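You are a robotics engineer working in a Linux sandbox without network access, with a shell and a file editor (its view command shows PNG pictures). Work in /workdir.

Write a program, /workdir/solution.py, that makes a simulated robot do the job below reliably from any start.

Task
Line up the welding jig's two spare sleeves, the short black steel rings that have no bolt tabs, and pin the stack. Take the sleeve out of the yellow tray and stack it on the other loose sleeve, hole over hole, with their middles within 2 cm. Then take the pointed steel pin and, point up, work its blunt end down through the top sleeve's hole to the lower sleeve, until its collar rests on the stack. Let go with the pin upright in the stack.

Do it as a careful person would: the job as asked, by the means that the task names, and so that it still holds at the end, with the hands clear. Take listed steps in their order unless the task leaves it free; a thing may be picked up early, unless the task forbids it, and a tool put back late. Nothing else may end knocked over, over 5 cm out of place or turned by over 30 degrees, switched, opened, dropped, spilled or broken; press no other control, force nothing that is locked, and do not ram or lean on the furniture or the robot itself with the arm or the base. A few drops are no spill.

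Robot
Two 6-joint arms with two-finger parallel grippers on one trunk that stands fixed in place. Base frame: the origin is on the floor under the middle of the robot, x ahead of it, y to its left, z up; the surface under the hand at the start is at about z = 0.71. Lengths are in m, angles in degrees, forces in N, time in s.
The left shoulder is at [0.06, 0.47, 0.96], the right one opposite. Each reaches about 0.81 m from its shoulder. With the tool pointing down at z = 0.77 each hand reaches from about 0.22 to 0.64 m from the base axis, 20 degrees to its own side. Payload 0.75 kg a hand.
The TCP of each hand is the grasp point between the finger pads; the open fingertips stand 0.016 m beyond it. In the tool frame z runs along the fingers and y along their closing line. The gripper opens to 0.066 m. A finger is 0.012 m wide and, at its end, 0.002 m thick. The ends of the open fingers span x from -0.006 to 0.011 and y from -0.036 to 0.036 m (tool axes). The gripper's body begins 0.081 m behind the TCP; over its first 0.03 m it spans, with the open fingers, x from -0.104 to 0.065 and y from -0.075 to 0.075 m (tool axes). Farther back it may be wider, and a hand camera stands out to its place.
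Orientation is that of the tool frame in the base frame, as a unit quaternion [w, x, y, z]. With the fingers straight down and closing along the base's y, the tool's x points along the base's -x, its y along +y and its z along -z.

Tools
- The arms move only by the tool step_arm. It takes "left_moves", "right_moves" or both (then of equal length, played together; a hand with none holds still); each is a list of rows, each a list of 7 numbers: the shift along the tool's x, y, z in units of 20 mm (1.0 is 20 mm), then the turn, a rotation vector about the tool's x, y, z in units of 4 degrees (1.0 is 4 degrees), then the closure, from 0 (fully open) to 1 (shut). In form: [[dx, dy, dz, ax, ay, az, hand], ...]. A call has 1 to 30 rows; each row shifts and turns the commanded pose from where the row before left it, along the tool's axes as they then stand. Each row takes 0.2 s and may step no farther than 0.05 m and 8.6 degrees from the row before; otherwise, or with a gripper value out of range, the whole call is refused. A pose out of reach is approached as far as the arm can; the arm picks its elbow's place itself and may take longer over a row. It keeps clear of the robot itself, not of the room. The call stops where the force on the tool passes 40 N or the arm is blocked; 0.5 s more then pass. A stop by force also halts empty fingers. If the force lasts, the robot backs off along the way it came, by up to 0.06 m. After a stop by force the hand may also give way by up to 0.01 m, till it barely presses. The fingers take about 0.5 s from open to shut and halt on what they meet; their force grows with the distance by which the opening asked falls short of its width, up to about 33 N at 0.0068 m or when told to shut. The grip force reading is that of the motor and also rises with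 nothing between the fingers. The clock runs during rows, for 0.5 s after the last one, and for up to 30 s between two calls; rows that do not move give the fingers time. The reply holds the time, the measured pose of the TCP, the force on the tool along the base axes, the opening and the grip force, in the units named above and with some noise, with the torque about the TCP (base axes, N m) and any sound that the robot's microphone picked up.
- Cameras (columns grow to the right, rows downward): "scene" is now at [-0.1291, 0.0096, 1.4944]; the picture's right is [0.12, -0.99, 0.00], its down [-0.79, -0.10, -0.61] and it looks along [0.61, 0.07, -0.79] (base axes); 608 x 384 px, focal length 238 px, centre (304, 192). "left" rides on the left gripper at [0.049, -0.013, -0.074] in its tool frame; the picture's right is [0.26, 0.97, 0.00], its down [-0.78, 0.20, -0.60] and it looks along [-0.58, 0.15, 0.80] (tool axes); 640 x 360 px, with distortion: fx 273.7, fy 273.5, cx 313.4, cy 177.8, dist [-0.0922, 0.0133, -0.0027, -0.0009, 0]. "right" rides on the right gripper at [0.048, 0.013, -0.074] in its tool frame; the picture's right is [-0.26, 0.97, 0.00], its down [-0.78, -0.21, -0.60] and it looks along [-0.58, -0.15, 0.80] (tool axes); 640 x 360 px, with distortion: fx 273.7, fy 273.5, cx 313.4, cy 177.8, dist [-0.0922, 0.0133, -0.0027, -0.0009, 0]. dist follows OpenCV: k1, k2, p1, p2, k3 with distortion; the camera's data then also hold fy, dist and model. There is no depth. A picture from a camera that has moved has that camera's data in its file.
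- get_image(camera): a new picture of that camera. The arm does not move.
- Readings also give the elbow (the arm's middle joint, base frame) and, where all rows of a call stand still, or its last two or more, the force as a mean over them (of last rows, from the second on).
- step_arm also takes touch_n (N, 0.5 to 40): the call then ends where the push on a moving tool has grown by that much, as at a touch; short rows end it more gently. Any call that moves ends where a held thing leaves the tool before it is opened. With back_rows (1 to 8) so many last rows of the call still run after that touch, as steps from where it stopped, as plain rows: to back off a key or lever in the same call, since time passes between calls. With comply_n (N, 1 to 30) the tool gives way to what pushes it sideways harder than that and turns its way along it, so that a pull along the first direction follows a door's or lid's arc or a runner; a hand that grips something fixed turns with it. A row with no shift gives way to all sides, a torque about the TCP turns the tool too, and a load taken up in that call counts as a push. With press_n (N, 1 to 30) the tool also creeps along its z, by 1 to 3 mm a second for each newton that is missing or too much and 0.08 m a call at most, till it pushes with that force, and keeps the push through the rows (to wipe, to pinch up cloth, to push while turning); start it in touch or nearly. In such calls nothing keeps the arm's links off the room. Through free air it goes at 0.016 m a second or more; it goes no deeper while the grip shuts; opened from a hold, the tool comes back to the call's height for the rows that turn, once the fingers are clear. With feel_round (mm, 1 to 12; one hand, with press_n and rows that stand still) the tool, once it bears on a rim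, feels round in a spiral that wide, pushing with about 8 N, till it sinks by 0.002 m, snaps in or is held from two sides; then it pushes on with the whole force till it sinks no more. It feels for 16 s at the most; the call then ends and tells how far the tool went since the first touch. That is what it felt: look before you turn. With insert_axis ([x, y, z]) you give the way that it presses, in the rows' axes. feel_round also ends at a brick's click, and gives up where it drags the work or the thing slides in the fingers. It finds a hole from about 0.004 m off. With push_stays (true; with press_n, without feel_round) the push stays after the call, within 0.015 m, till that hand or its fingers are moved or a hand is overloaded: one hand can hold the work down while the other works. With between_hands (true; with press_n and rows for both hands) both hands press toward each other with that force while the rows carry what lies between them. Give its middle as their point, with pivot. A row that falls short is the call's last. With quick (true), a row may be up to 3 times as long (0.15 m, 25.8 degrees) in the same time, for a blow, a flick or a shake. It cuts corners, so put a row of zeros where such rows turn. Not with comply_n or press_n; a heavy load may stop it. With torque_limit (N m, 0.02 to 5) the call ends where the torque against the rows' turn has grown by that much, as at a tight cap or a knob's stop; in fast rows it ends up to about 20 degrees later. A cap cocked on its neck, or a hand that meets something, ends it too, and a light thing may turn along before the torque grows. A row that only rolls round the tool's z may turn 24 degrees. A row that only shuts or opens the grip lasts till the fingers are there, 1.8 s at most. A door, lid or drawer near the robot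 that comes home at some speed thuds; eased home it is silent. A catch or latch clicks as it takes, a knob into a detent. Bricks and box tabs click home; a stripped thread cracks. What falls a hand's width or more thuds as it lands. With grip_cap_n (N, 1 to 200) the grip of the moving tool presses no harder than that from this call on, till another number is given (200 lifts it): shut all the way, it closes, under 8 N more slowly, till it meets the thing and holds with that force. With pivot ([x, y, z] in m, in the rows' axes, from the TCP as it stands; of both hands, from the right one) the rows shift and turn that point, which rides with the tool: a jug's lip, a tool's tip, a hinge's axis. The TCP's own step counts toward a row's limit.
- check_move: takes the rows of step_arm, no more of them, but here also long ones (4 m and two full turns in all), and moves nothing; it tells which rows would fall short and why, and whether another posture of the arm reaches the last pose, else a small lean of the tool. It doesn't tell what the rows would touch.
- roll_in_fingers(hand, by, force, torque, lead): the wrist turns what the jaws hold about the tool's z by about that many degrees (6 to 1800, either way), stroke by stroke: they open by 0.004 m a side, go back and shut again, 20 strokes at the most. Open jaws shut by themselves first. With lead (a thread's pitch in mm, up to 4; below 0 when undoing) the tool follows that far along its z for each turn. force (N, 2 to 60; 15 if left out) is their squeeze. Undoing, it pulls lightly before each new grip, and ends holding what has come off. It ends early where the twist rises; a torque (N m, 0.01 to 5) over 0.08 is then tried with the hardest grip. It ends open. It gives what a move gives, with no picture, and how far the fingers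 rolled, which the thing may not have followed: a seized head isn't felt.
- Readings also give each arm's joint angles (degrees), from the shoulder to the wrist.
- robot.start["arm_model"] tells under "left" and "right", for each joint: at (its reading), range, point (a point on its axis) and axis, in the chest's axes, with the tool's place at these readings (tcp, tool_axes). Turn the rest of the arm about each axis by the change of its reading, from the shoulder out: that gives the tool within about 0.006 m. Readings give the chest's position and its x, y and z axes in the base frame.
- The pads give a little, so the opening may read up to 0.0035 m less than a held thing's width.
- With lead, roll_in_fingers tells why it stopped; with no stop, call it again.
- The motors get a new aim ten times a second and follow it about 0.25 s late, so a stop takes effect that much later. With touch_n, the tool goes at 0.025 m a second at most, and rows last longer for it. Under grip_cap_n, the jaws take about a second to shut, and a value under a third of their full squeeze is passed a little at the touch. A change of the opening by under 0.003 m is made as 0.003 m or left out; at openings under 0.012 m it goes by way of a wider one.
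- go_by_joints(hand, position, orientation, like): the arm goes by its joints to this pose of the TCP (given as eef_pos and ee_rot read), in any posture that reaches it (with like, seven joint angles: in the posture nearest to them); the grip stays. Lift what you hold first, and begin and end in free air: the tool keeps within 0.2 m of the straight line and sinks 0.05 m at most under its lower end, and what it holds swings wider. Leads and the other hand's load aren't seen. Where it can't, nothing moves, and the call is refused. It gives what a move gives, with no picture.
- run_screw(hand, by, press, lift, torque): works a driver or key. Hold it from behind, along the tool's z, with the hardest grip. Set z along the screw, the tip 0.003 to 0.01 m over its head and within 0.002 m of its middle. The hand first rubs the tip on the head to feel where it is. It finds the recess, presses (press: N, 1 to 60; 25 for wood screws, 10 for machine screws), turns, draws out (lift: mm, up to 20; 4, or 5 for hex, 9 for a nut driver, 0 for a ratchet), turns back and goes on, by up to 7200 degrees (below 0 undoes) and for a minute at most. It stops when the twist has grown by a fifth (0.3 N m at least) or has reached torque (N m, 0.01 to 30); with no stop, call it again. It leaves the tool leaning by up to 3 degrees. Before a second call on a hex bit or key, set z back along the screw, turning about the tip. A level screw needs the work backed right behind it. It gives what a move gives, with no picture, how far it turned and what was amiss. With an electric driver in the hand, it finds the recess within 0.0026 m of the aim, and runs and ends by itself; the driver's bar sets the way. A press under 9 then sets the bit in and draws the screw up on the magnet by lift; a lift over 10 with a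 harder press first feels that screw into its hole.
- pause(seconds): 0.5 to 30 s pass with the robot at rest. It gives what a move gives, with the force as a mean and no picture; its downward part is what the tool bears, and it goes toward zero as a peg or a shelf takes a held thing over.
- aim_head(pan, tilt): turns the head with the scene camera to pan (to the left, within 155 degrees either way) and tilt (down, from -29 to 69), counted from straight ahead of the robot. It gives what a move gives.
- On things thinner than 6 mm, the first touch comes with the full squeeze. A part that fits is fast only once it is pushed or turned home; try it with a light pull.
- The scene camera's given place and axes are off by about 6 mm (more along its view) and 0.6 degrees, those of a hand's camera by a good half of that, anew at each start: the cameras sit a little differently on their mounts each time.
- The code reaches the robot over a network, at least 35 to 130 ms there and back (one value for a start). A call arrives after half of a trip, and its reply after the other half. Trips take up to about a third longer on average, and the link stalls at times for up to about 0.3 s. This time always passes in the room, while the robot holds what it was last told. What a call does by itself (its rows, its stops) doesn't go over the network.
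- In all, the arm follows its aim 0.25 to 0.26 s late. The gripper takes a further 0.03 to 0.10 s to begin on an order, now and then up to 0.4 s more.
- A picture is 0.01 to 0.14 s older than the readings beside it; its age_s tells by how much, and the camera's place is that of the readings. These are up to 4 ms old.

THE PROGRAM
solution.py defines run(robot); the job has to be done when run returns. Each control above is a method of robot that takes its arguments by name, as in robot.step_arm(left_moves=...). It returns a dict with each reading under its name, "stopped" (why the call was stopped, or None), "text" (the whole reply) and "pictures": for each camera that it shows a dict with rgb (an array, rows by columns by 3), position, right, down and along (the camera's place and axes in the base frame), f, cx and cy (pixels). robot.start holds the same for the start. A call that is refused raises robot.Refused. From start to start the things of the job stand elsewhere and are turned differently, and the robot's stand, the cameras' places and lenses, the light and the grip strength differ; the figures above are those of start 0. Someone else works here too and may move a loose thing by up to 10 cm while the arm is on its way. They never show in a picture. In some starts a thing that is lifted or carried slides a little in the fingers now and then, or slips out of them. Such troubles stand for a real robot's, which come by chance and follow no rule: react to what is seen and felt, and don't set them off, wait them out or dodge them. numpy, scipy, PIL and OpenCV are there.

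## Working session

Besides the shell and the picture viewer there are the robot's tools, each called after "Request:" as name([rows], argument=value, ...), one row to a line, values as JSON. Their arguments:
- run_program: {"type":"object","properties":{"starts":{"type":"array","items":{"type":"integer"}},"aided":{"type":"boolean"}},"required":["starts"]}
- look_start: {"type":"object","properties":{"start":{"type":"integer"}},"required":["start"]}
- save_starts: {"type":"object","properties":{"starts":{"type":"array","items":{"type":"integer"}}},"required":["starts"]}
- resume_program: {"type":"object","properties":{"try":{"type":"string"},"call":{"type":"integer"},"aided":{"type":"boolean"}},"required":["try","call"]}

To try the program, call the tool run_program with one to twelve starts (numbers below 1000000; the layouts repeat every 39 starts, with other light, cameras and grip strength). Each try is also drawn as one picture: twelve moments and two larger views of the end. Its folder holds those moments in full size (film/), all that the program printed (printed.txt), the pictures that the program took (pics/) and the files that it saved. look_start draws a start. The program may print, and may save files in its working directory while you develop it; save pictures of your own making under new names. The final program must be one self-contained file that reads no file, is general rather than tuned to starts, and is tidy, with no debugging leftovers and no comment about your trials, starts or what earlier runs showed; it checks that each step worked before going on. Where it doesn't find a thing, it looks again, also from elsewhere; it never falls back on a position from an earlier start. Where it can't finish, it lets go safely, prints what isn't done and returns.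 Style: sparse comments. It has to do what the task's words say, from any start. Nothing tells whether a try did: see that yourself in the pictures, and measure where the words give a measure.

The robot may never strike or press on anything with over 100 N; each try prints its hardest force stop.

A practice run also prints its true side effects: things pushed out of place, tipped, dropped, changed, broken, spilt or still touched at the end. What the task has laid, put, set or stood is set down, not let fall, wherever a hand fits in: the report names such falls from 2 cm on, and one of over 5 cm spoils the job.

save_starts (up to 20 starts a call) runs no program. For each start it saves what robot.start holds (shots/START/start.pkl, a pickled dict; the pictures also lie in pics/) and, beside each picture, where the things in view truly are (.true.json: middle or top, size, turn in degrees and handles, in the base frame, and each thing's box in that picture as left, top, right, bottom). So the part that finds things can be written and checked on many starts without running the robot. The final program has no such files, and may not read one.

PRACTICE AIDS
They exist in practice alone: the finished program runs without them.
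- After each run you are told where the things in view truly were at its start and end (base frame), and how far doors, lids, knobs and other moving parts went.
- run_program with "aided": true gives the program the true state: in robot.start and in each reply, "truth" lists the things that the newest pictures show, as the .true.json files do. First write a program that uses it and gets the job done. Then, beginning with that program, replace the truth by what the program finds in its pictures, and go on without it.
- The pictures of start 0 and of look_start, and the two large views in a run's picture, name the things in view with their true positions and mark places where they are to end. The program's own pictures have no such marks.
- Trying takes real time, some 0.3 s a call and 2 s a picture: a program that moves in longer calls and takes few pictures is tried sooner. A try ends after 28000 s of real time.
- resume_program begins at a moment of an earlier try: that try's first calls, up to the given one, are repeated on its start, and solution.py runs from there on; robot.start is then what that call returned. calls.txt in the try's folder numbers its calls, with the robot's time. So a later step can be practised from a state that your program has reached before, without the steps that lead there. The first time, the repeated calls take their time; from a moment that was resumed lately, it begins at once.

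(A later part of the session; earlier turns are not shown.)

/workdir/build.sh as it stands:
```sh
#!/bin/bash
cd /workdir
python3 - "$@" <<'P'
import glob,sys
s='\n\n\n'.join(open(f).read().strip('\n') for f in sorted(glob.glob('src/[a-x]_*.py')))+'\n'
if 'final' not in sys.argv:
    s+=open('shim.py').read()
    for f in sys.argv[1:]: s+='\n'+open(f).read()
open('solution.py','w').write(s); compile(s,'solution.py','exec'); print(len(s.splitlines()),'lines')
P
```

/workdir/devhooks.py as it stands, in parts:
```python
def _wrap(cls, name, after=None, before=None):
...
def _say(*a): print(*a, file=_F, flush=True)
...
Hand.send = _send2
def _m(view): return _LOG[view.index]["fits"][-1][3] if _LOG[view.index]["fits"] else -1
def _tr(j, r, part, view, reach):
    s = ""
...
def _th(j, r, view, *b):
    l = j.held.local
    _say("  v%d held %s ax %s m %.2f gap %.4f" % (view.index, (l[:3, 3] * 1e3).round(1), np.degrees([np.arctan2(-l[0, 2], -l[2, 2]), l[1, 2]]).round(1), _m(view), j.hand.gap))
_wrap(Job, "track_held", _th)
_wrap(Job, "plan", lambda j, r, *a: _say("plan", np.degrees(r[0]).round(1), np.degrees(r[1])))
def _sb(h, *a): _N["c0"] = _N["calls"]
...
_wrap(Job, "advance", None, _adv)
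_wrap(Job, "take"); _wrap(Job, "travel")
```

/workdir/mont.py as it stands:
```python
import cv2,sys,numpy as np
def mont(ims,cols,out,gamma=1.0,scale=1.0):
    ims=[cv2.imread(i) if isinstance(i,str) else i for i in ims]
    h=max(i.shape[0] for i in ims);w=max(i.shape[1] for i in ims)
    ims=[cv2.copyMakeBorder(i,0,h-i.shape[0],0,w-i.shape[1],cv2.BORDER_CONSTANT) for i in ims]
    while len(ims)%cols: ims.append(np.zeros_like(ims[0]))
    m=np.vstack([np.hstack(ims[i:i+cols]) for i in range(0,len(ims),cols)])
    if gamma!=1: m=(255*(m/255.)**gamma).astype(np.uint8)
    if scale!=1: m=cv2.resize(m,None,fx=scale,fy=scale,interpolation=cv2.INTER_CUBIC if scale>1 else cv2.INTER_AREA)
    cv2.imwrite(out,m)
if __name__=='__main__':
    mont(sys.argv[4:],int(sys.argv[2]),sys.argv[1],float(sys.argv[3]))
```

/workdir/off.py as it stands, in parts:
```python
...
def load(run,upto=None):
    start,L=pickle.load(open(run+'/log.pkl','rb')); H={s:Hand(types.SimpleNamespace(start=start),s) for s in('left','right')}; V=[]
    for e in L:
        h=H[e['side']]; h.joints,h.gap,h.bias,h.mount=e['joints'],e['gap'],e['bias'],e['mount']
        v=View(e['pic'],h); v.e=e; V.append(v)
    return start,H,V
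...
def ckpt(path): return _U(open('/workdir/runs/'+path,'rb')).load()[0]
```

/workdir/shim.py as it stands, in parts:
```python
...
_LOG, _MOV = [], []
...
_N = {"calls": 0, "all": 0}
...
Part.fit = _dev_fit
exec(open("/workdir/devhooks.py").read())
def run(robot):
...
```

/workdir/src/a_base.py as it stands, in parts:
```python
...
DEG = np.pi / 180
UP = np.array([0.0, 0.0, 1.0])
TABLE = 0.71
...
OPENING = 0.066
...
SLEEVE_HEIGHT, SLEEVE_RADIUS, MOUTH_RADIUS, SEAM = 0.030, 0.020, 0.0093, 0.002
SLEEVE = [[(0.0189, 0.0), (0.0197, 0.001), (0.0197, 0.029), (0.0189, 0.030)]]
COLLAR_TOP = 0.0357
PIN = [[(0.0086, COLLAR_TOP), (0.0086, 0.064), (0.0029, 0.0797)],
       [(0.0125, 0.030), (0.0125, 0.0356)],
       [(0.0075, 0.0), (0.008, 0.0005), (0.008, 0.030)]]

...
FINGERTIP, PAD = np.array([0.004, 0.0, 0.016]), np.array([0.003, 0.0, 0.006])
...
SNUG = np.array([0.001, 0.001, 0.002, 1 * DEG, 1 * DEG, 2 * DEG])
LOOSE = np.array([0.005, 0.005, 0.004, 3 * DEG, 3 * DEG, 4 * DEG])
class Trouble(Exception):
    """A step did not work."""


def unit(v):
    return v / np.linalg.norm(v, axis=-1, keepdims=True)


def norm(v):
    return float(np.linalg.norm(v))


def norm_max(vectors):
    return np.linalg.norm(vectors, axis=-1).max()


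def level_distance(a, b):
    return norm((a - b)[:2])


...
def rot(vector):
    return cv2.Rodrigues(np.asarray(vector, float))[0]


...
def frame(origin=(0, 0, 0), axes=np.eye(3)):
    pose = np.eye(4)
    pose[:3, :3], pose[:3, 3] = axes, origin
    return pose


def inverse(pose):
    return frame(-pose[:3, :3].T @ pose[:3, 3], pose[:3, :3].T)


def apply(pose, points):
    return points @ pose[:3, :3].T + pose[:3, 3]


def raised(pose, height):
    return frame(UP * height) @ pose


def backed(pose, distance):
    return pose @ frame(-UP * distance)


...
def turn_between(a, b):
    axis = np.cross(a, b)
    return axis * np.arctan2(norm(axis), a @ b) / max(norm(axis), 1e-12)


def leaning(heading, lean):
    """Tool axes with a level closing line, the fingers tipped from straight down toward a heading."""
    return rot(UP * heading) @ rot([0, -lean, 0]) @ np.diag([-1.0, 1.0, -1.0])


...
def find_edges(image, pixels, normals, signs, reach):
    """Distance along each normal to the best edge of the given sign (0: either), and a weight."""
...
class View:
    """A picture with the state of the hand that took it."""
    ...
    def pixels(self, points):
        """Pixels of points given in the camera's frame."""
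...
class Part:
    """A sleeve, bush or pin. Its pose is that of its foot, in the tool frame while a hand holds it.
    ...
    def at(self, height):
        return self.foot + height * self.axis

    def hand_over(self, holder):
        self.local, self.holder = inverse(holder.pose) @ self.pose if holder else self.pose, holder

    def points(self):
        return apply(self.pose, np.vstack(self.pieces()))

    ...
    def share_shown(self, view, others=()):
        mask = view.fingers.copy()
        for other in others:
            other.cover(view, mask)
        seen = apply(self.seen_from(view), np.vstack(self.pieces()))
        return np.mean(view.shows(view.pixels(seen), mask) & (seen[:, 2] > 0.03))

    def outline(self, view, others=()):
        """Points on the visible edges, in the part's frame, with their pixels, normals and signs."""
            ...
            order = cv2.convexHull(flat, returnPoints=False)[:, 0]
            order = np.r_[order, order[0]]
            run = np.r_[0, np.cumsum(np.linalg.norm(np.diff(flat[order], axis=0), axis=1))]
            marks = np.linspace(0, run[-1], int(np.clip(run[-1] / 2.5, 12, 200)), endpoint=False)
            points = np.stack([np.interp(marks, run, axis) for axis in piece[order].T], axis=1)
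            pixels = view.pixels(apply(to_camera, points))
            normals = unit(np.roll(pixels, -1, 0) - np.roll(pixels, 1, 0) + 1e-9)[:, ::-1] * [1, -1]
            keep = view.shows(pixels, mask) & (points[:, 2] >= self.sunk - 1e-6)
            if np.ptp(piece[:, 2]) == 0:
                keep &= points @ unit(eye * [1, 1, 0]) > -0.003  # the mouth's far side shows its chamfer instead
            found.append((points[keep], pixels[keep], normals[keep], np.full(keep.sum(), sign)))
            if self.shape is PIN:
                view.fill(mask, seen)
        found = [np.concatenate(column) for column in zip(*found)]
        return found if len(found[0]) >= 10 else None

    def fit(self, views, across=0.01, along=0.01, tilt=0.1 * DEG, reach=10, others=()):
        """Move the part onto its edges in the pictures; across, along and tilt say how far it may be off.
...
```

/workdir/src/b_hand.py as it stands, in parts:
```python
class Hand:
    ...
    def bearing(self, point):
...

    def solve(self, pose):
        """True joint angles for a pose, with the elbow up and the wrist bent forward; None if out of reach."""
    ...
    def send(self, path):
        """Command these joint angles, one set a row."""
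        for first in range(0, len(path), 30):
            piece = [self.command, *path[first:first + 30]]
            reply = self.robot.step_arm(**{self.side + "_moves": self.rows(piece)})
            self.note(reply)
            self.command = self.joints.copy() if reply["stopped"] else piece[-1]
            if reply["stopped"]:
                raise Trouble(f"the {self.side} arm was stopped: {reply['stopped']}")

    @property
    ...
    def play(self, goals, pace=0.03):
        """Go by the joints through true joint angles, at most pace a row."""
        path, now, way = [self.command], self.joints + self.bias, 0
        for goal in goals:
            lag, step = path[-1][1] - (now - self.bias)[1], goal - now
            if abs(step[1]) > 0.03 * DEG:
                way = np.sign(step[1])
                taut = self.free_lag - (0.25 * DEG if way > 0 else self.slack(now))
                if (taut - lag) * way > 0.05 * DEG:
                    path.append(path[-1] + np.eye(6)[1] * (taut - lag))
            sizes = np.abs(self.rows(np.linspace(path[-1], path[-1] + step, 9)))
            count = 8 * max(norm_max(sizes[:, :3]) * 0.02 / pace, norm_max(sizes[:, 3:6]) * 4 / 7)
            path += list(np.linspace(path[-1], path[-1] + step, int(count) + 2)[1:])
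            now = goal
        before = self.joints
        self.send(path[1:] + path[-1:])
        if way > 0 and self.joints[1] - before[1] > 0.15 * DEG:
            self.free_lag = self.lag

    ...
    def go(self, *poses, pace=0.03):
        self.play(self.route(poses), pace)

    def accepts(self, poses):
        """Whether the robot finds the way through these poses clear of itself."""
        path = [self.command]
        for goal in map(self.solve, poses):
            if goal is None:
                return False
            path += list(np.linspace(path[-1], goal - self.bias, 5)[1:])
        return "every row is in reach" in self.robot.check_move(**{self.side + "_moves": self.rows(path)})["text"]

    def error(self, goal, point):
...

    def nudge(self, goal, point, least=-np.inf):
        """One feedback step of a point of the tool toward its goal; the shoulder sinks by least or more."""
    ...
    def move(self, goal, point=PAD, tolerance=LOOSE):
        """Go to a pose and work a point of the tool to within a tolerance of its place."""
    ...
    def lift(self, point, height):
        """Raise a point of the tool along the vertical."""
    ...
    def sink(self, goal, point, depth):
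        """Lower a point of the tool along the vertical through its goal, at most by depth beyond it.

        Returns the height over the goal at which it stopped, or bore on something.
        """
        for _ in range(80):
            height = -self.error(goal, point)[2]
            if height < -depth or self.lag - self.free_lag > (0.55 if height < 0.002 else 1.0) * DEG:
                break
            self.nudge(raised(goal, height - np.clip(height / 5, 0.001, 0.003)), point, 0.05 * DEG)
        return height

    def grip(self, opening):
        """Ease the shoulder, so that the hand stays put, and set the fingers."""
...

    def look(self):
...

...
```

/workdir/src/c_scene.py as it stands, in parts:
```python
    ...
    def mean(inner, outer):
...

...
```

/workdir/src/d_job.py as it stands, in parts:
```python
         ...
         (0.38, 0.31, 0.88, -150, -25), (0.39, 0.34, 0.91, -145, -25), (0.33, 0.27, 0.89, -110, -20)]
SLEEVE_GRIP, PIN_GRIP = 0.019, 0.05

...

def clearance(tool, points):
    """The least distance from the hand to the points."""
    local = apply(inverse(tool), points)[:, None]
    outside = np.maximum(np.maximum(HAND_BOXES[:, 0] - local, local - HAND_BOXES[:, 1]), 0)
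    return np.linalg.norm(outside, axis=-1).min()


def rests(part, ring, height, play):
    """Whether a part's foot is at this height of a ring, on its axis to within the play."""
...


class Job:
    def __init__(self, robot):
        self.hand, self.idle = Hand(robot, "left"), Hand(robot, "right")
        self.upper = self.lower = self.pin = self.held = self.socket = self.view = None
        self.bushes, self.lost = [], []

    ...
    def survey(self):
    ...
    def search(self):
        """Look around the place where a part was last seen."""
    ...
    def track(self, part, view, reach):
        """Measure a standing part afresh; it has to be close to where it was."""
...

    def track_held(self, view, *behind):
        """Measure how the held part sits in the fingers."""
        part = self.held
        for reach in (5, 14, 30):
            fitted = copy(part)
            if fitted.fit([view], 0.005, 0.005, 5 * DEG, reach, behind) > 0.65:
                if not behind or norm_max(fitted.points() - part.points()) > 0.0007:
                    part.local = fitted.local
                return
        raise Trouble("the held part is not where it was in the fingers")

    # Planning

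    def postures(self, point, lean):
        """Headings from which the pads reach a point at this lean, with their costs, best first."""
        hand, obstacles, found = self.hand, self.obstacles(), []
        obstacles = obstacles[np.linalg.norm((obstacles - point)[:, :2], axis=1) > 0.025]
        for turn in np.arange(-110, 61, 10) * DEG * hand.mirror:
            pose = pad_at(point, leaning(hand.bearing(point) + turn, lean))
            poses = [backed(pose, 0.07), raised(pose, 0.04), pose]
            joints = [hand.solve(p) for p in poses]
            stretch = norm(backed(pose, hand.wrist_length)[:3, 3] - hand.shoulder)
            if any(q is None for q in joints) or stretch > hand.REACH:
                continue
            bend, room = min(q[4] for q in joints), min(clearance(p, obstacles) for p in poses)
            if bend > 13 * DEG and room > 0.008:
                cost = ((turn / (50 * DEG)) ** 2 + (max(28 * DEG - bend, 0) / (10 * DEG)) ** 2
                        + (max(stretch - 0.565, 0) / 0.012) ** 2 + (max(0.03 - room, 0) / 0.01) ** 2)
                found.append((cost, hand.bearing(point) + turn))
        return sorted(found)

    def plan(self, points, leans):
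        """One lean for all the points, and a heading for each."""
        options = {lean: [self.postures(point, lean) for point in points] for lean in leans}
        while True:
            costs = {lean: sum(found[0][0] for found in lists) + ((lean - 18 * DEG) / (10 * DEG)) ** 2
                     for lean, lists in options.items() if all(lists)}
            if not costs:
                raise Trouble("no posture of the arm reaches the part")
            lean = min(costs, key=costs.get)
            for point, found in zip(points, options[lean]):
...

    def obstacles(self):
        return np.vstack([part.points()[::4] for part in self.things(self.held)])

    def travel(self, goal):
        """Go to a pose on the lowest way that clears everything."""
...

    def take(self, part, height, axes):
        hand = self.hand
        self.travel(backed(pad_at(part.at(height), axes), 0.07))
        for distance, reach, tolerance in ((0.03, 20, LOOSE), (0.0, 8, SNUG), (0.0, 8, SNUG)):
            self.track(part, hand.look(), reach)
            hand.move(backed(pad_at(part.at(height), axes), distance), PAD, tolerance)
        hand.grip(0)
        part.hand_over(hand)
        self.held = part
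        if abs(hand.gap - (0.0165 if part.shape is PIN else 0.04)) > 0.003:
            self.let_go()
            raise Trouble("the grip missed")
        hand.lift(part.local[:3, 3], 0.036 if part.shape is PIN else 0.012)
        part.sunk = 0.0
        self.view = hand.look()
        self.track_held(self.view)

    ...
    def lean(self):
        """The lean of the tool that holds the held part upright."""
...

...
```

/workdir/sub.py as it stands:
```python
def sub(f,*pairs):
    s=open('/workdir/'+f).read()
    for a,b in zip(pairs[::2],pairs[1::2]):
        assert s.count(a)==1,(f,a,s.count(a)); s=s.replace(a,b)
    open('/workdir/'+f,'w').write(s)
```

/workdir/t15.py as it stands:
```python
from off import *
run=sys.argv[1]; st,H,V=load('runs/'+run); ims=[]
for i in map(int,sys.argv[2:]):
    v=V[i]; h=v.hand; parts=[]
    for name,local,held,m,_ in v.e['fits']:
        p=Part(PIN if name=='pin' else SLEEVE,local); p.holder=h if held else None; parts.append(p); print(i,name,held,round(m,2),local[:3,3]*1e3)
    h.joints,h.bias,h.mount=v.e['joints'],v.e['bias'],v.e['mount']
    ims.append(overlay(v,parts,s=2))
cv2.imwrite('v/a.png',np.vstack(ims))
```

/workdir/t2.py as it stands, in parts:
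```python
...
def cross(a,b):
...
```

```bash
cd /workdir; cat > t19.py <<'P'
from off import *
D=pickle.load(open('v/pin.pkl','rb'))
names='head_r head_z0 head_z1 tip_r tip_z col_r col_z0 col_z1 foot_r foot_z stem_r'.split()
p0=np.array([.0086,.0357,.064,.0029,.0797,.0125,.030,.0356,.0075,.0005,.008])
def setp(p):
    PIN[:]=[[(p[0],p[1]),(p[0],p[2]),(p[3],p[4])],[(p[5],p[6]),(p[5],p[7])],[(p[8],0.),(p[10],p[9]),(p[10],p[6])]]
V=[]
for pic,f,held,ax,cam in D:
    v=View(pic); v.pose=np.eye(4); v.fingers=f
    R=rot(turn_between(cam[:3,2],ax))@cam[:3,:3]; mid=apply(cam,UP*.045)
    V.append((v,held,frame(mid-.045*ax,R)))
p=p0.copy()
for it in range(6):
    setp(p); obs=[]
    for k,(v,held,cam) in enumerate(V):
        part=Part(PIN,cam.copy(),0. if held else COLLAR_TOP-.0003)
        part.fit([v],.004,.004,.3*DEG,4)
        cam[:3,3]=part.foot
        o=part.outline(v); g,w=find_edges(v.grey,o[1],o[2],o[3],3)
        obs.append((part.local,o,g,w,v,held))
    # linear model: profile params move points radially / axially
    A=[];b=[];W=[];n=len(p)
    for k,(loc,(pts,px,nm,sg),g,w,v,held) in enumerate(obs):
        r=np.hypot(pts[:,0],pts[:,1]); z=pts[:,2]; er=pts*[1,1,0]/r[:,None]
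        def sl(d): return np.sum((v.pixels(apply(loc,pts+1e-5*d))-px)*nm,1)/1e-5
        sr,sz=sl(er),sl(UP)
        J=np.zeros((len(pts),n+4*len(obs)))
        col=(r>.011); head=~col&(z>.033); stem=~col&~head
        t=np.clip((z-p[2])/(p[4]-p[2]),0,1); u=np.clip((z-p[1])/(p[2]-p[1]),0,1)
        J[:,0]=head*sr*(1-t); J[:,3]=head*sr*t; J[:,4]=head*sz*t; J[:,2]=head*sz*(1-t)*u; J[:,1]=head*sz*(1-u)
        c=np.clip((z-p[6])/(p[7]-p[6]),0,1); J[:,5]=col*sr; J[:,6]=col*sz*(1-c); J[:,7]=col*sz*c
        f=np.clip(z/p[9],0,1); J[:,8]=stem*sr*(1-f); J[:,10]=stem*sr*f
        for a in range(3): J[:,n+4*k+a]=sl(np.eye(3)[a])
        J[:,n+4*k+3]=sg*1e3
        A.append(J);b.append(g);W.append(w/(1+(g/1.)**2))
    A=np.vstack(A);b=np.concatenate(b);W=np.concatenate(W)
    tr=np.r_[np.full(n,1/.001),np.tile([1/.003]*3+[1/.0002],len(obs))]; tr[4]=1/.00002; tr[9]=1/.00001
    x=np.linalg.solve(A.T*W@A+np.diag(tr**2),A.T*W@b+tr**2*np.r_[p0-p,np.zeros(4*len(obs))])
    p=p+x[:n]; print(dict(zip(names,(p*1e3).round(2).tolist())),'rms %.3f'%np.sqrt(np.average(b**2,weights=W)))
setp(p); e=[]
for v,held,cam in V:
    if held:
        part=Part(PIN,cam.copy()); m=part.fit([v],.005,.005,5*DEG,5); e.append(np.r_[np.degrees(turn_between(cam[:3,2],part.axis)),m])
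print(np.array(e)[::3], np.mean(e,0),np.std(e,0))
P
python3 t19.py
```

```text
{'head_r': 8.93, 'head_z0': 35.6, 'head_z1': 63.58, 'tip_r': 2.97, 'tip_z': 79.69, 'col_r': 12.9, 'col_z0': 29.91, 'col_z1': 35.0, 'foot_r': 7.5, 'foot_z': 0.5, 'stem_r': 7.94} rms 0.469
{'head_r': 9.12, 'head_z0': 34.95, 'head_z1': 63.29, 'tip_r': 3.03, 'tip_z': 79.69, 'col_r': 13.15, 'col_z0': 29.15, 'col_z1': 34.28, 'foot_r': 7.5, 'foot_z': 0.5, 'stem_r': 8.05} rms 0.336
{'head_r': 9.16, 'head_z0': 34.61, 'head_z1': 63.26, 'tip_r': 3.07, 'tip_z': 79.7, 'col_r': 13.24, 'col_z0': 28.82, 'col_z1': 33.96, 'foot_r': 7.5, 'foot_z': 0.5, 'stem_r': 8.13} rms 0.298
{'head_r': 9.19, 'head_z0': 34.49, 'head_z1': 63.23, 'tip_r': 3.08, 'tip_z': 79.7, 'col_r': 13.28, 'col_z0': 28.68, 'col_z1': 33.84, 'foot_r': 7.5, 'foot_z': 0.5, 'stem_r': 8.15} rms 0.267
{'head_r': 9.2, 'head_z0': 34.43, 'head_z1': 63.22, 'tip_r': 3.09, 'tip_z': 79.7, 'col_r': 13.3, 'col_z0': 28.62, 'col_z1': 33.79, 'foot_r': 7.5, 'foot_z': 0.5, 'stem_r': 8.17} rms 0.259
{'head_r': 9.21, 'head_z0': 34.41, 'head_z1': 63.2, 'tip_r': 3.09, 'tip_z': 79.7, 'col_r': 13.3, 'col_z0': 28.59, 'col_z1': 33.76, 'foot_r': 7.5, 'foot_z': 0.5, 'stem_r': 8.18} rms 0.257
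[[-0.49 -0.66 -0.83  0.99]
 [-0.53 -0.59 -0.73  0.97]
 [-0.45 -0.31 -0.58  0.93]
 [-1.32 -0.26 -0.17  0.97]
 [ 0.65  0.09 -0.03  0.98]
 [ 0.38  0.06  0.04  0.99]
 [ 1.09 -0.13 -0.4   0.95]
 [ 0.9  -0.02 -0.2   0.98]
 [-0.69 -0.17 -0.14  0.99]
 [-0.23 -0.06 -0.06  0.91]
 [ 0.68  0.11  0.06  0.99]
 [ 0.69  0.14  0.1   0.99]] [-0.07 -0.14 -0.21  0.97] [0.73 0.21 0.26 0.03]
```

```bash
cd /workdir; sed -e 's/^p0=.*/p0=np.array([.009,.0355,.0638,.003,.080,.013,.030,.035,.006,.0024,.008])/' -e 's/tr\[4\]=1\/.00002; tr\[9\]=1\/.00001/tr[5]=tr[4]=tr[0]=1\/.000003/' -e 's/J\[:,10\]=stem\*sr\*f/J[:,10]=stem*sr*f; J[:,9]=stem*sz*f*np.clip((p[6]-z)\/(p[6]-p[9]),0,1)/' t19.py > t20.py; python3 t20.py
```

```text
{'head_r': 9.0, 'head_z0': 35.83, 'head_z1': 63.85, 'tip_r': 3.01, 'tip_z': 80.0, 'col_r': 13.0, 'col_z0': 30.15, 'col_z1': 35.14, 'foot_r': 6.0, 'foot_z': 2.73, 'stem_r': 7.98} rms 0.278
{'head_r': 9.0, 'head_z0': 35.87, 'head_z1': 63.87, 'tip_r': 3.01, 'tip_z': 80.0, 'col_r': 13.0, 'col_z0': 30.18, 'col_z1': 35.17, 'foot_r': 5.87, 'foot_z': 2.8, 'stem_r': 7.98} rms 0.260
{'head_r': 9.0, 'head_z0': 35.88, 'head_z1': 63.87, 'tip_r': 3.01, 'tip_z': 80.0, 'col_r': 13.0, 'col_z0': 30.19, 'col_z1': 35.17, 'foot_r': 5.82, 'foot_z': 2.83, 'stem_r': 7.98} rms 0.260
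{'head_r': 9.0, 'head_z0': 35.88, 'head_z1': 63.87, 'tip_r': 3.01, 'tip_z': 80.0, 'col_r': 13.0, 'col_z0': 30.19, 'col_z1': 35.17, 'foot_r': 5.81, 'foot_z': 2.84, 'stem_r': 7.98} rms 0.260
{'head_r': 9.0, 'head_z0': 35.88, 'head_z1': 63.87, 'tip_r': 3.01, 'tip_z': 80.0, 'col_r': 13.0, 'col_z0': 30.19, 'col_z1': 35.17, 'foot_r': 5.8, 'foot_z': 2.85, 'stem_r': 7.98} rms 0.260
{'head_r': 9.0, 'head_z0': 35.88, 'head_z1': 63.87, 'tip_r': 3.01, 'tip_z': 80.0, 'col_r': 13.0, 'col_z0': 30.19, 'col_z1': 35.17, 'foot_r': 5.81, 'foot_z': 2.85, 'stem_r': 7.98} rms 0.260
[[-0.41 -0.65 -0.84  0.99]
 [-0.45 -0.58 -0.74  0.97]
 [-0.38 -0.29 -0.57  0.93]
 [-1.24 -0.25 -0.17  0.97]
 [ 0.73  0.1  -0.03  0.98]
 [ 0.47  0.08  0.04  0.99]
 [ 1.18 -0.13 -0.42  0.96]
 [ 0.98 -0.02 -0.2   0.97]
 [-0.6  -0.15 -0.14  0.99]
 [-0.15 -0.06 -0.06  0.91]
 [ 0.76  0.11  0.05  0.99]
 [ 0.77  0.14  0.09  0.99]] [ 0.01 -0.13 -0.21  0.97] [0.73 0.21 0.26 0.03]
```

```bash
cd /workdir; python3 - <<'P'
from sub import sub
sub('src/a_base.py','''COLLAR_TOP = 0.0357
PIN = [[(0.0086, COLLAR_TOP), (0.0086, 0.064), (0.0029, 0.0797)],
       [(0.0125, 0.030), (0.0125, 0.0356)],
       [(0.0075, 0.0), (0.008, 0.0005), (0.008, 0.030)]]''','''COLLAR_TOP = 0.0358
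PIN = [[(0.009, COLLAR_TOP), (0.009, 0.0639), (0.003, 0.080)],
       [(0.013, 0.0302), (0.013, 0.0352)],
       [(0.0058, 0.0), (0.008, 0.0028), (0.008, 0.030)]]''')
P
python3 t15.py 021_start19 13 14
```

```text
13 sleeve False 0.66 [230.42 183.33 711.71]
14 sleeve False 0.58 [230.01 183.16 711.53]
```

View /workdir/v/a.png

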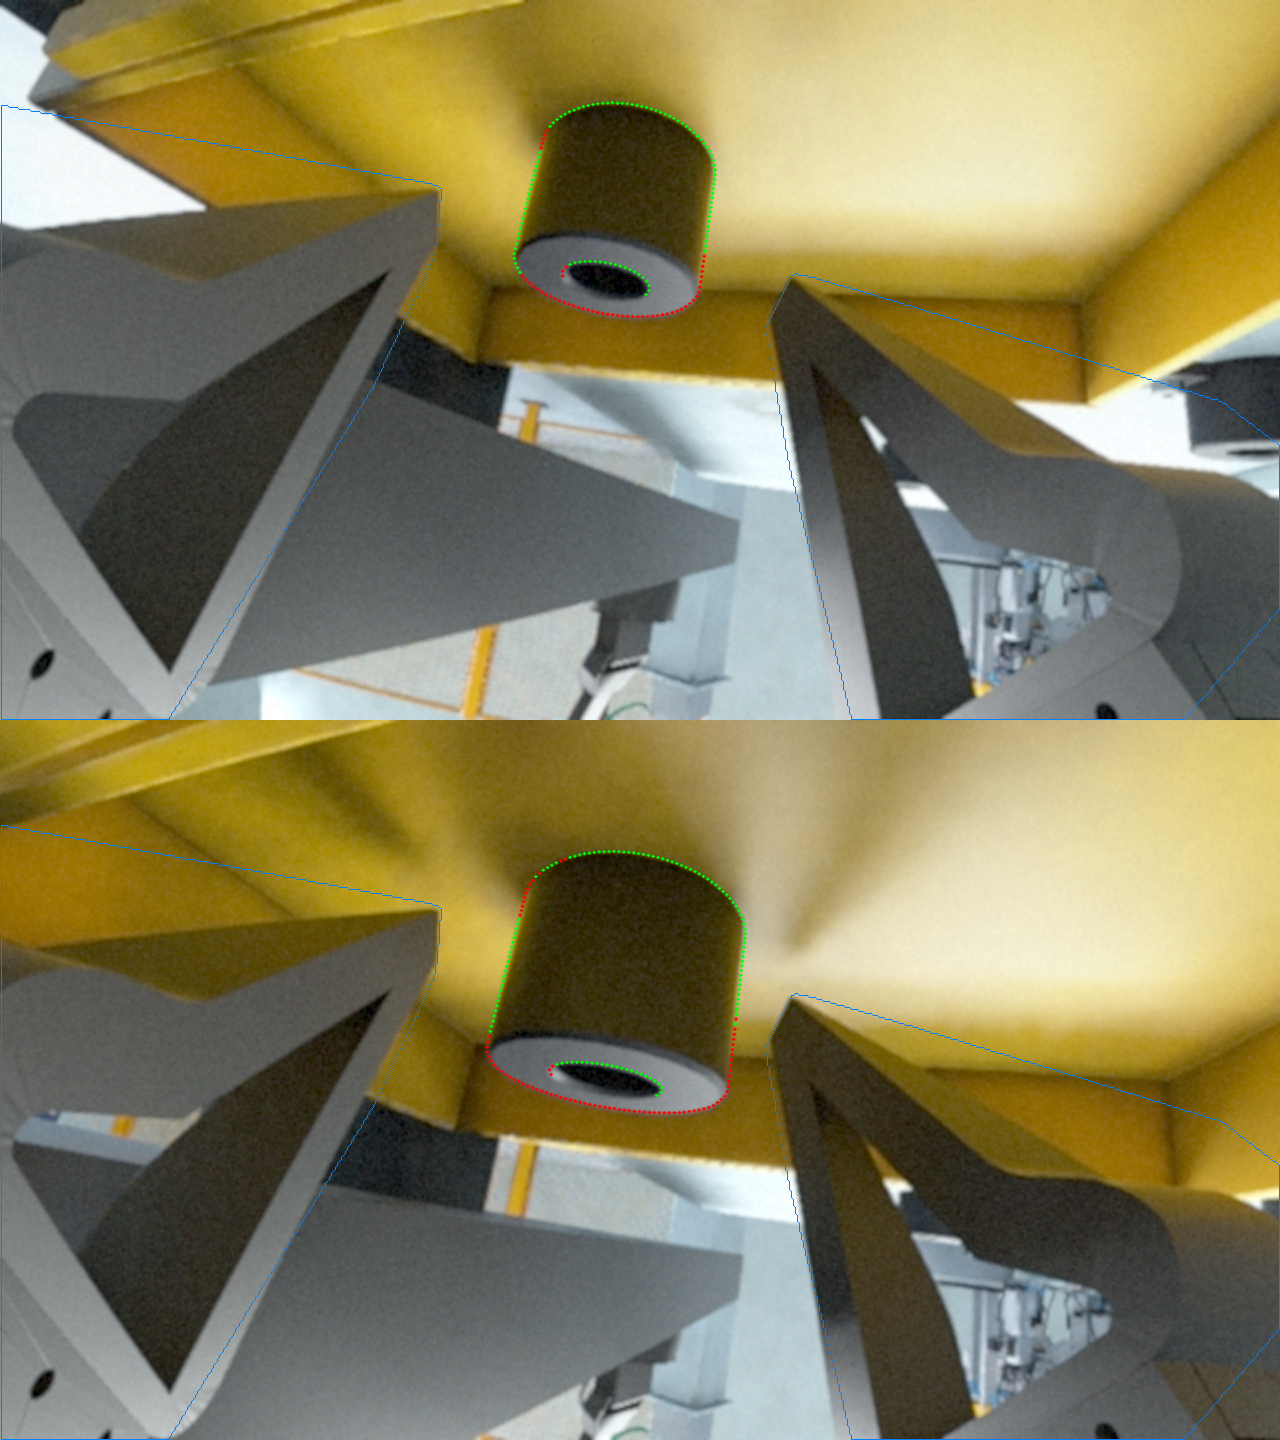

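```bash
cd /workdir; python3 - <<'P'
from sub import sub
sub('src/a_base.py',
'''            if np.ptp(piece[:, 2]) == 0:
                keep &= points @ unit(eye * [1, 1, 0]) > -0.003  # the mouth's far side shows its chamfer instead
            found.append((points[keep], pixels[keep], normals[keep], np.full(keep.sum(), sign)))
''','''            signs = np.full(len(points), sign)
            if np.ptp(piece[:, 2]) == 0:
                keep &= points @ unit(eye * [1, 1, 0]) > -0.003  # the mouth's far side shows its chamfer instead
            elif self.shape is SLEEVE and eye[2] < 0.6 * norm(eye):
                signs[points[:, 2] > SLEEVE_HEIGHT - 0.0015] = 0  # at a flat angle the top face shines
            found.append((points[keep], pixels[keep], normals[keep], signs[keep]))
''')
sub('src/b_hand.py',
'''            self.command = self.joints.copy() if reply["stopped"] else piece[-1]
            if reply["stopped"]:
                raise Trouble(f"the {self.side} arm was stopped: {reply['stopped']}")
''','''            self.command = piece[-1]
            if reply["stopped"] or "out of reach" in reply["text"] or np.abs(self.command - self.joints).max() > 8 * DEG:
                self.command = self.joints.copy()
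                raise Trouble(f"the {self.side} arm did not get there: {reply['stopped'] or 'out of reach'}")
''',
'''                    path.append(path[-1] + np.eye(6)[1] * (taut - lag))
''','''                    path.append(path[-1] + np.eye(6)[1] * np.clip(taut - lag, -3.2 * DEG, 3.2 * DEG))
''',
'''    def accepts(self, poses):
        """Whether the robot finds the way through these poses clear of itself."""
        path = [self.command]
        for goal in map(self.solve, poses):
            if goal is None:
                return False
            path += list(np.linspace(path[-1], goal - self.bias, 5)[1:])
''','''    def accepts(self, poses, margin=0.005):
        """Whether the robot finds the way through these poses clear of itself, with a margin to its deck."""
        path = [self.command]
        for pose in poses:
            goal = self.solve(frame([-margin, 0, -margin / 2]) @ pose)
            if goal is None:
                return False
            path += list(np.linspace(path[-1], goal - self.bias, 30 // len(poses) + 1)[1:])
''',
'''        for _ in range(80):
            height = -self.error(goal, point)[2]
            if height < -depth or self.lag - self.free_lag > (0.55 if height < 0.002 else 1.0) * DEG:
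                break
            self.nudge(raised(goal, height - np.clip(height / 5, 0.001, 0.003)), point, 0.05 * DEG)
        return height
''','''        height, stall = -self.error(goal, point)[2], 0.0
        for _ in range(80):
            if height < -depth or stall > (0.005 if height < 0.002 else 0.012):
                break
            step = max(np.clip(height / 5, 0.001, 0.003), stall / 3)
            self.nudge(raised(goal, height - step), point, 0.05 * DEG)
            height, before = -self.error(goal, point)[2], height
            stall = max(stall + step - 2.5 * (before - height), 0.0)
        return height
''')
s=open('src/d_job.py').read()
a=s.index('SLEEVE_GRIP, PIN_GRIP =');b=s.index('def clearance')
s=s[:a]+'''SLEEVE_GRIP, PIN_GRIP = 0.017, 0.05


def hold(part, lean):
    """The pose in the tool frame of a standing part that is gripped with this lean."""
    axes = leaning(0, lean)
    return inverse(frame(UP * (PIN_GRIP if part.shape is PIN else SLEEVE_GRIP) - axes @ PAD, axes))


def lean_of(hold):
    return np.arctan2(-hold[0, 2], -hold[2, 2])


def standing(hold, foot, heading):
    """The tool's pose that stands a part, so held, upright on a point."""
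    axes = leaning(heading, lean_of(hold))
    axes = rot(turn_between(axes @ hold[:3, 2], UP)) @ axes
    return frame(foot - axes @ hold[:3, 3], axes)


'''+s[b:]
a=s.index('    def track_held');b=s.index('    def obstacles')
s=s[:a]+'''    def track_held(self, view, *behind):
        """Measure how the held part sits in the fingers; it may have slid down in them."""
        part, options = self.held, []
        down = -view.tool[2, :3]
        for slide, reach in ((0, 5), (0, 12), (0.006, 12), (0.012, 12), (0.018, 12), (0.006, 30)):
            fitted = copy(part)
            fitted.local = frame(down * slide) @ part.local
            fitted.fit([view], 0.003, 0.005, (1 if part.sunk else 4) * DEG, reach, behind)
            options.append(fitted)
            if fitted.match > 0.85:
                break
        best = max(options, key=lambda fitted: fitted.match)
        if best.match < 0.6:
            raise Trouble("the held part is not where it was in the fingers")
        if not behind or norm_max(best.points() - part.points()) > 0.0007:
            part.local = best.local
        self.view = view

    # Planning

    def postures(self, hold, foot):
        """Headings from which a part, so held, can be stood on a point, with their costs, best first."""
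        hand, obstacles, found = self.hand, self.obstacles(), []
        obstacles = obstacles[np.linalg.norm((obstacles - foot)[:, :2], axis=1) > 0.025]
        for turn in np.arange(-110, 61, 10) * DEG * hand.mirror:
            pose = standing(hold, foot, hand.bearing(foot) + turn)
            poses = [backed(pose, 0.07), raised(pose, 0.06), pose]
            stretch = max(norm(backed(p, hand.wrist_length)[:3, 3] - hand.shoulder) for p in poses)
            joints = [hand.solve(p) for p in poses]
            if any(q is None for q in joints) or stretch > hand.REACH:
                continue
            bend, room = min(q[4] for q in joints), min(clearance(p, obstacles) for p in poses)
            if bend > 13 * DEG and room > 0.008:
                cost = ((turn / (50 * DEG)) ** 2 + (max(28 * DEG - bend, 0) / (10 * DEG)) ** 2
                        + (max(stretch - 0.555, 0) / 0.012) ** 2 + (max(0.03 - room, 0) / 0.01) ** 2)
                found.append((cost, hand.bearing(foot) + turn))
        return sorted(found)

    def plan(self, holds, feet):
        """The best of these holds for standing a part on all the points, and a heading for the first point."""
        options = [(hold, [self.postures(hold, foot) for foot in feet]) for hold in holds]
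        while options := [option for option in options if all(option[1])]:
            hold, lists = min(options, key=lambda option: sum(found[0][0] for found in option[1])
                              + ((lean_of(option[0]) - 20 * DEG) / (10 * DEG)) ** 2)
            for foot, found in zip(feet, lists):
                pose = standing(hold, foot, found[0][1])
                if not self.hand.accepts([raised(backed(pose, 0.07), 0.08), backed(pose, 0.07), pose, raised(pose, 0.06)], 0.012):
                    found.pop(0)
                    break
            else:
                return hold, lists[0][0][1]
        raise OutOfReach("no posture of the arm reaches the place")

'''+s[b:]
a=s.index('    def take(')
s=s[:a]+'''    def take(self, part, destination):
        """Pick a standing part up with a hold that also serves at its destination."""
        hand = self.hand
        holds = [hold(part, lean * DEG) for lean in range(14, 55 if part.shape is PIN else 43, 4)]
        chosen, heading = self.plan(holds, [part.foot, destination])
        self.travel(backed(standing(chosen, part.foot, heading), 0.07))
        for distance, reach, tolerance in ((0.03, 20, LOOSE), (0.0, 8, SNUG), (0.0, 8, SNUG)):
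            self.track(part, hand.look(), reach)
            hand.move(backed(standing(chosen, part.foot, heading), distance), PAD, tolerance)
        hand.grip(0)
        self.held, self.origin = part, part.foot
        part.hand_over(hand)
        if abs(hand.gap - (0.0165 if part.shape is PIN else 0.04)) > 0.003:
            self.let_go()
            raise Trouble("the grip missed")
        part.sunk = 0.0
        self.hoist(self.origin[2] + (0.04 if part.shape is PIN else 0.015))

    def hoist(self, level):
        """Raise the held part straight up till its foot is seen to be at this level."""
        hand, part = self.hand, self.held
        for _ in range(3):
            hand.lift(part.local[:3, 3], level - part.foot[2])
            self.track_held(hand.look())
            if part.foot[2] > level - 0.004:
                return
        raise Trouble("the part does not come up")

    def vantage(self, ring, pose):
        """A pose close to this one from which the camera sees the ring past the held part."""
        hand, view, options = self.hand, copy(self.view), []
        aside = unit(pose[:3, 1] * [1, 1, 0])
        for back, side in np.mgrid[0:0.061:0.02, -0.08:0.081:0.02].reshape(2, -1).T:
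            shifted = frame(side * aside - back * np.cross(aside, UP)) @ pose
            view.pose = shifted @ hand.mount
            options.append((ring.share_shown(view, [self.held]) - 2 * np.hypot(back, side), shifted))
        for _, shifted in sorted(options, key=lambda option: -option[0]):
            if clearance(shifted, self.obstacles()) > 0.02 and hand.accepts([raised(shifted, 0.05), shifted]):
                return shifted
        raise Trouble("the ring cannot be seen past the held part")

    def line_up(self, ring):
        """Bring the held part just over a ring, axis on axis; returns the tool's heading."""
        hand, part = self.hand, self.held
        heading = self.plan([part.local], [ring.at(SLEEVE_HEIGHT)])[1]
        self.travel(self.vantage(ring, standing(part.local, ring.at(SLEEVE_HEIGHT + 0.035), heading)))
        for gap, reach, tolerance in ((0.016, 20, LOOSE), (0.006, 10, SNUG), (None, 6, None)):
            view = hand.look()
            self.track_held(view, *([ring] if part.shape is SLEEVE else []))
            self.track(ring, view, reach)
            if gap:
                hand.move(standing(part.local, ring.at(SLEEVE_HEIGHT + gap), heading), part.local[:3, 3], tolerance)
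        return heading

    def set_down(self, seat, heading, sunk):
        """Lower the held part till it is felt and seen to rest on its seat, and let go."""
        hand, part = self.hand, self.held
        for _ in range(2):
            if hand.sink(standing(part.local, seat, heading), part.local[:3, 3], 0.006) < -0.006:
                break
            part.sunk = sunk
            self.track_held(hand.look())
            if abs(part.foot[2] - seat[2]) < 0.004:
                return self.let_go()
        part.sunk = 0.0
        raise Trouble("the part did not come to rest on its seat")

    def let_go(self):
        hand = self.hand
        self.held.hand_over(None)
        self.held = None
        hand.grip(OPENING)
        hand.move(backed(hand.pose, 0.04))

    def put_on_bench(self, seat):
        part = self.held
        heading = self.plan([part.local], [seat])[1]
        self.travel(standing(part.local, seat + 0.025 * UP, heading))
        self.track_held(self.hand.look())
        self.set_down(seat, heading, 0.0)

    def put_into(self, ring, base):
        """Work the held pin down a ring's hole, and end on the axis of the base that the ring stands on."""
        pin, heading = self.held, self.line_up(ring)
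        if self.hand.sink(standing(pin.local, ring.at(SLEEVE_HEIGHT), heading), pin.local[:3, 3], 0.008) > -0.007:
            raise Trouble("the pin missed the hole")
        self.set_down(ring.foot * UP + base.foot * [1, 1, 0], heading, COLLAR_TOP)

    def put_back(self):
        if self.held is self.pin:
            self.put_into(self.socket, self.socket)
        else:
            self.put_on_bench(self.origin)

    def inspect(self, *parts):
        view = self.hand.look()
        for part in parts:
            self.track(part, view, 8)

    # The job

    def stack(self):
        if not self.held:
            self.take(self.upper, self.lower.at(SLEEVE_HEIGHT))
        heading = self.line_up(self.lower)
        self.set_down(self.lower.at(SLEEVE_HEIGHT), heading, SEAM)
        self.inspect(self.upper, self.lower)

    def insert(self):
        if not self.held:
            self.take(self.pin, self.upper.at(SLEEVE_HEIGHT))
        self.put_into(self.upper, self.lower)
        self.inspect(self.pin, self.upper, self.lower)

    def recover(self, trouble):
        """Free the hand after a step that failed."""
        hand, part = self.hand, self.held
        if part and hand.gap < 0.006:
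            part.hand_over(None)
            self.held = None
            self.lost.append(part)
            hand.grip(OPENING)
        elif part and isinstance(trouble, OutOfReach):
            self.put_back()
        elif part:
            self.hoist(TABLE + 0.075)

    def advance(self):
        """Take the next step; True once the job is done."""
        if self.pin is None:
            self.survey()
        elif self.lost:
            self.search()
        elif not rests(self.upper, self.lower, SLEEVE_HEIGHT, 0.004):
            self.stack()
        elif not rests(self.pin, self.upper, 0, 0.004):
            self.insert()
        else:
            return True
        return False


def run(robot):
    job, trouble = Job(robot), None
    job.idle.go(frame((0.3, 0.4 * job.idle.mirror, 1.0), leaning(0, 0)))
    for _ in range(12):
        try:
            if trouble:
                trouble, last = None, trouble
                job.recover(last)
            elif job.advance():
                break
        except (Trouble, robot.Refused) as error:
            print(error)
            trouble = error
    job.hand.go(raised(backed(job.hand.pose, 0.04), 0.06))
'''
s=s.replace("self.held = self.socket = self.view = None","self.held = self.socket = self.origin = self.view = None")
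open('src/d_job.py','w').write(s)
sub('src/a_base.py','''    """A step did not work."""
''','''    """A step did not work."""


class OutOfReach(Trouble):
    pass
''')
sub('devhooks.py','''_say("plan", np.degrees(r[0]).round(1), np.degrees(r[1]))''','''_say("plan", np.degrees(lean_of(r[0])).round(1), np.degrees(r[1]).round(1))''',
'''_wrap(Job, "take"); ''','''_wrap(Job, "recover", None, lambda j, t: _say("== recover, call", _N["all"])); ''',
'''def _m(view): return _LOG[view.index]["fits"][-1][3] if _LOG[view.index]["fits"] else -1''',
'''def _m(view): return _LOG[view.index]["fits"][-1][3] if _LOG[view.index]["fits"] else -1
def _mh(view): return [round(f[3], 2) for f in _LOG[view.index]["fits"] if f[2]]''',
'''held %s ax %s m %.2f gap %.4f" % (view.index, (l[:3, 3] * 1e3).round(1), np.degrees([np.arctan2(-l[0, 2], -l[2, 2]), l[1, 2]]).round(1), _m(view), j.hand.gap))''',
'''held %s ax %s m %s gap %.4f z %.1f" % (view.index, (l[:3, 3] * 1e3).round(1), np.degrees([np.arctan2(-l[0, 2], -l[2, 2]), l[1, 2]]).round(1), _mh(view), j.hand.gap, j.held.foot[2] * 1e3))''')
P
cat > t21.py <<'P'
from off import *
L=pickle.load(open('lay.pkl','rb'))
j=ckpt('021_start4/ck_25.pkl'); j.origin=None
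for k,(u,l,p) in L.items():
    j.upper.local=frame(u-.015*UP); j.lower.local=frame(l-.015*UP); j.pin.local=frame(p-.04*UP); j.bushes=[Part(SLEEVE,frame(p-.04*UP)),Part(SLEEVE,frame(p-[0,.08,.04]))]
    o=[]
    for part,dest,top in((j.upper,j.lower.at(.03),43),(j.pin,j.lower.at(.06),55)):
        try:
            h,hd=j.plan([hold(part,a*DEG) for a in range(14,top,4)],[part.foot,dest])
            pose=standing(h,dest,j.postures(h,dest)[0][1])
            o+=[np.degrees(lean_of(h)),np.degrees(hd),1e3*norm(backed(pose,j.hand.wrist_length)[:3,3]-j.hand.shoulder)]
        except Trouble: o+=[0,0,0]
    print(k,'%.3f'%level_distance(l,j.hand.shoulder),np.round(o))
P
python3 t21.py
```

```text
0 0.625 [ 22.   8. 551.  22. -42. 553.]
1 0.636 [ 26.   8. 555.  26. -52. 551.]
2 0.666 [ 34. -20. 554.  34. -83. 554.]
3 0.539 [ 22.  -3. 465.  18. -49. 481.]
4 0.528 [ 18.  -3. 467.  18. -49. 471.]
5 0.641 [ 26.   3. 554.  26. -65. 555.]
6 0.702 [ 42. -22. 569.  42. -70. 567.]
7 0.648 [ 26.   8. 560.  30. -62. 549.]
8 0.577 [ 22.  -3. 503.  18. -49. 520.]
9 0.607 [ 22.  19. 533.  22. -45. 536.]
10 0.621 [ 22. -10. 547.  22. -63. 550.]
11 0.560 [ 22. -10. 485.  18. -43. 502.]
12 0.565 [ 22. -10. 491.  18. -43. 507.]
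13 0.577 [ 22. -13. 503.  18. -46. 520.]
14 0.607 [ 22.   3. 533.  18. -45. 550.]
15 0.557 [ 22.   3. 483.  18. -45. 500.]
16 0.660 [ 30.  -2. 561.  34. -62. 549.]
17 0.476 [ 18.  13. 417.  18. -45. 420.]
18 0.476 [ 18.   8. 416.  18. -42. 419.]
19 0.692 [  38. -100.  569.   42.  -73.  557.]
20 0.534 [ 18.   3. 473.  18. -46. 477.]
21 0.547 [ 22.   8. 473.  22. -42. 476.]
22 0.535 [ 22.   8. 461.  22. -42. 463.]
23 0.641 [ 26.   7. 553.  26. -37. 555.]
24 0.666 [ 34.  -2. 554.  34. -62. 554.]
25 0.600 [ 18.   3. 539.  18. -46. 542.]
26 0.657 [ 30. -13. 557.  30. -69. 558.]
27 0.624 [ 22. -13. 550.  22. -46. 552.]
28 0.694 [ 38. -23. 571.  42. -69. 559.]
29 0.653 [ 30.  -2. 553.  30. -62. 554.]
30 0.680 [ 34. -91. 568.  38. -50. 556.]
31 0.571 [ 18. -17. 510.  22. -43. 499.]
32 0.661 [ 30. -98. 561.  34. -46. 549.]
33 0.560 [ 22.  19. 486.  22. -45. 489.]
34 0.654 [ 30. -13. 554.  30. -69. 555.]
35 0.567 [ 18. -12. 507.  18. -50. 510.]
36 0.677 [ 34.   9. 565.  38. -55. 553.]
37 0.584 [ 18. -17. 523.  22. -43. 512.]
38 0.572 [ 14. -51. 525.  18. -46. 514.]
```

```bash
cd /workdir; ./build.sh
```

```text
1061 lines
```

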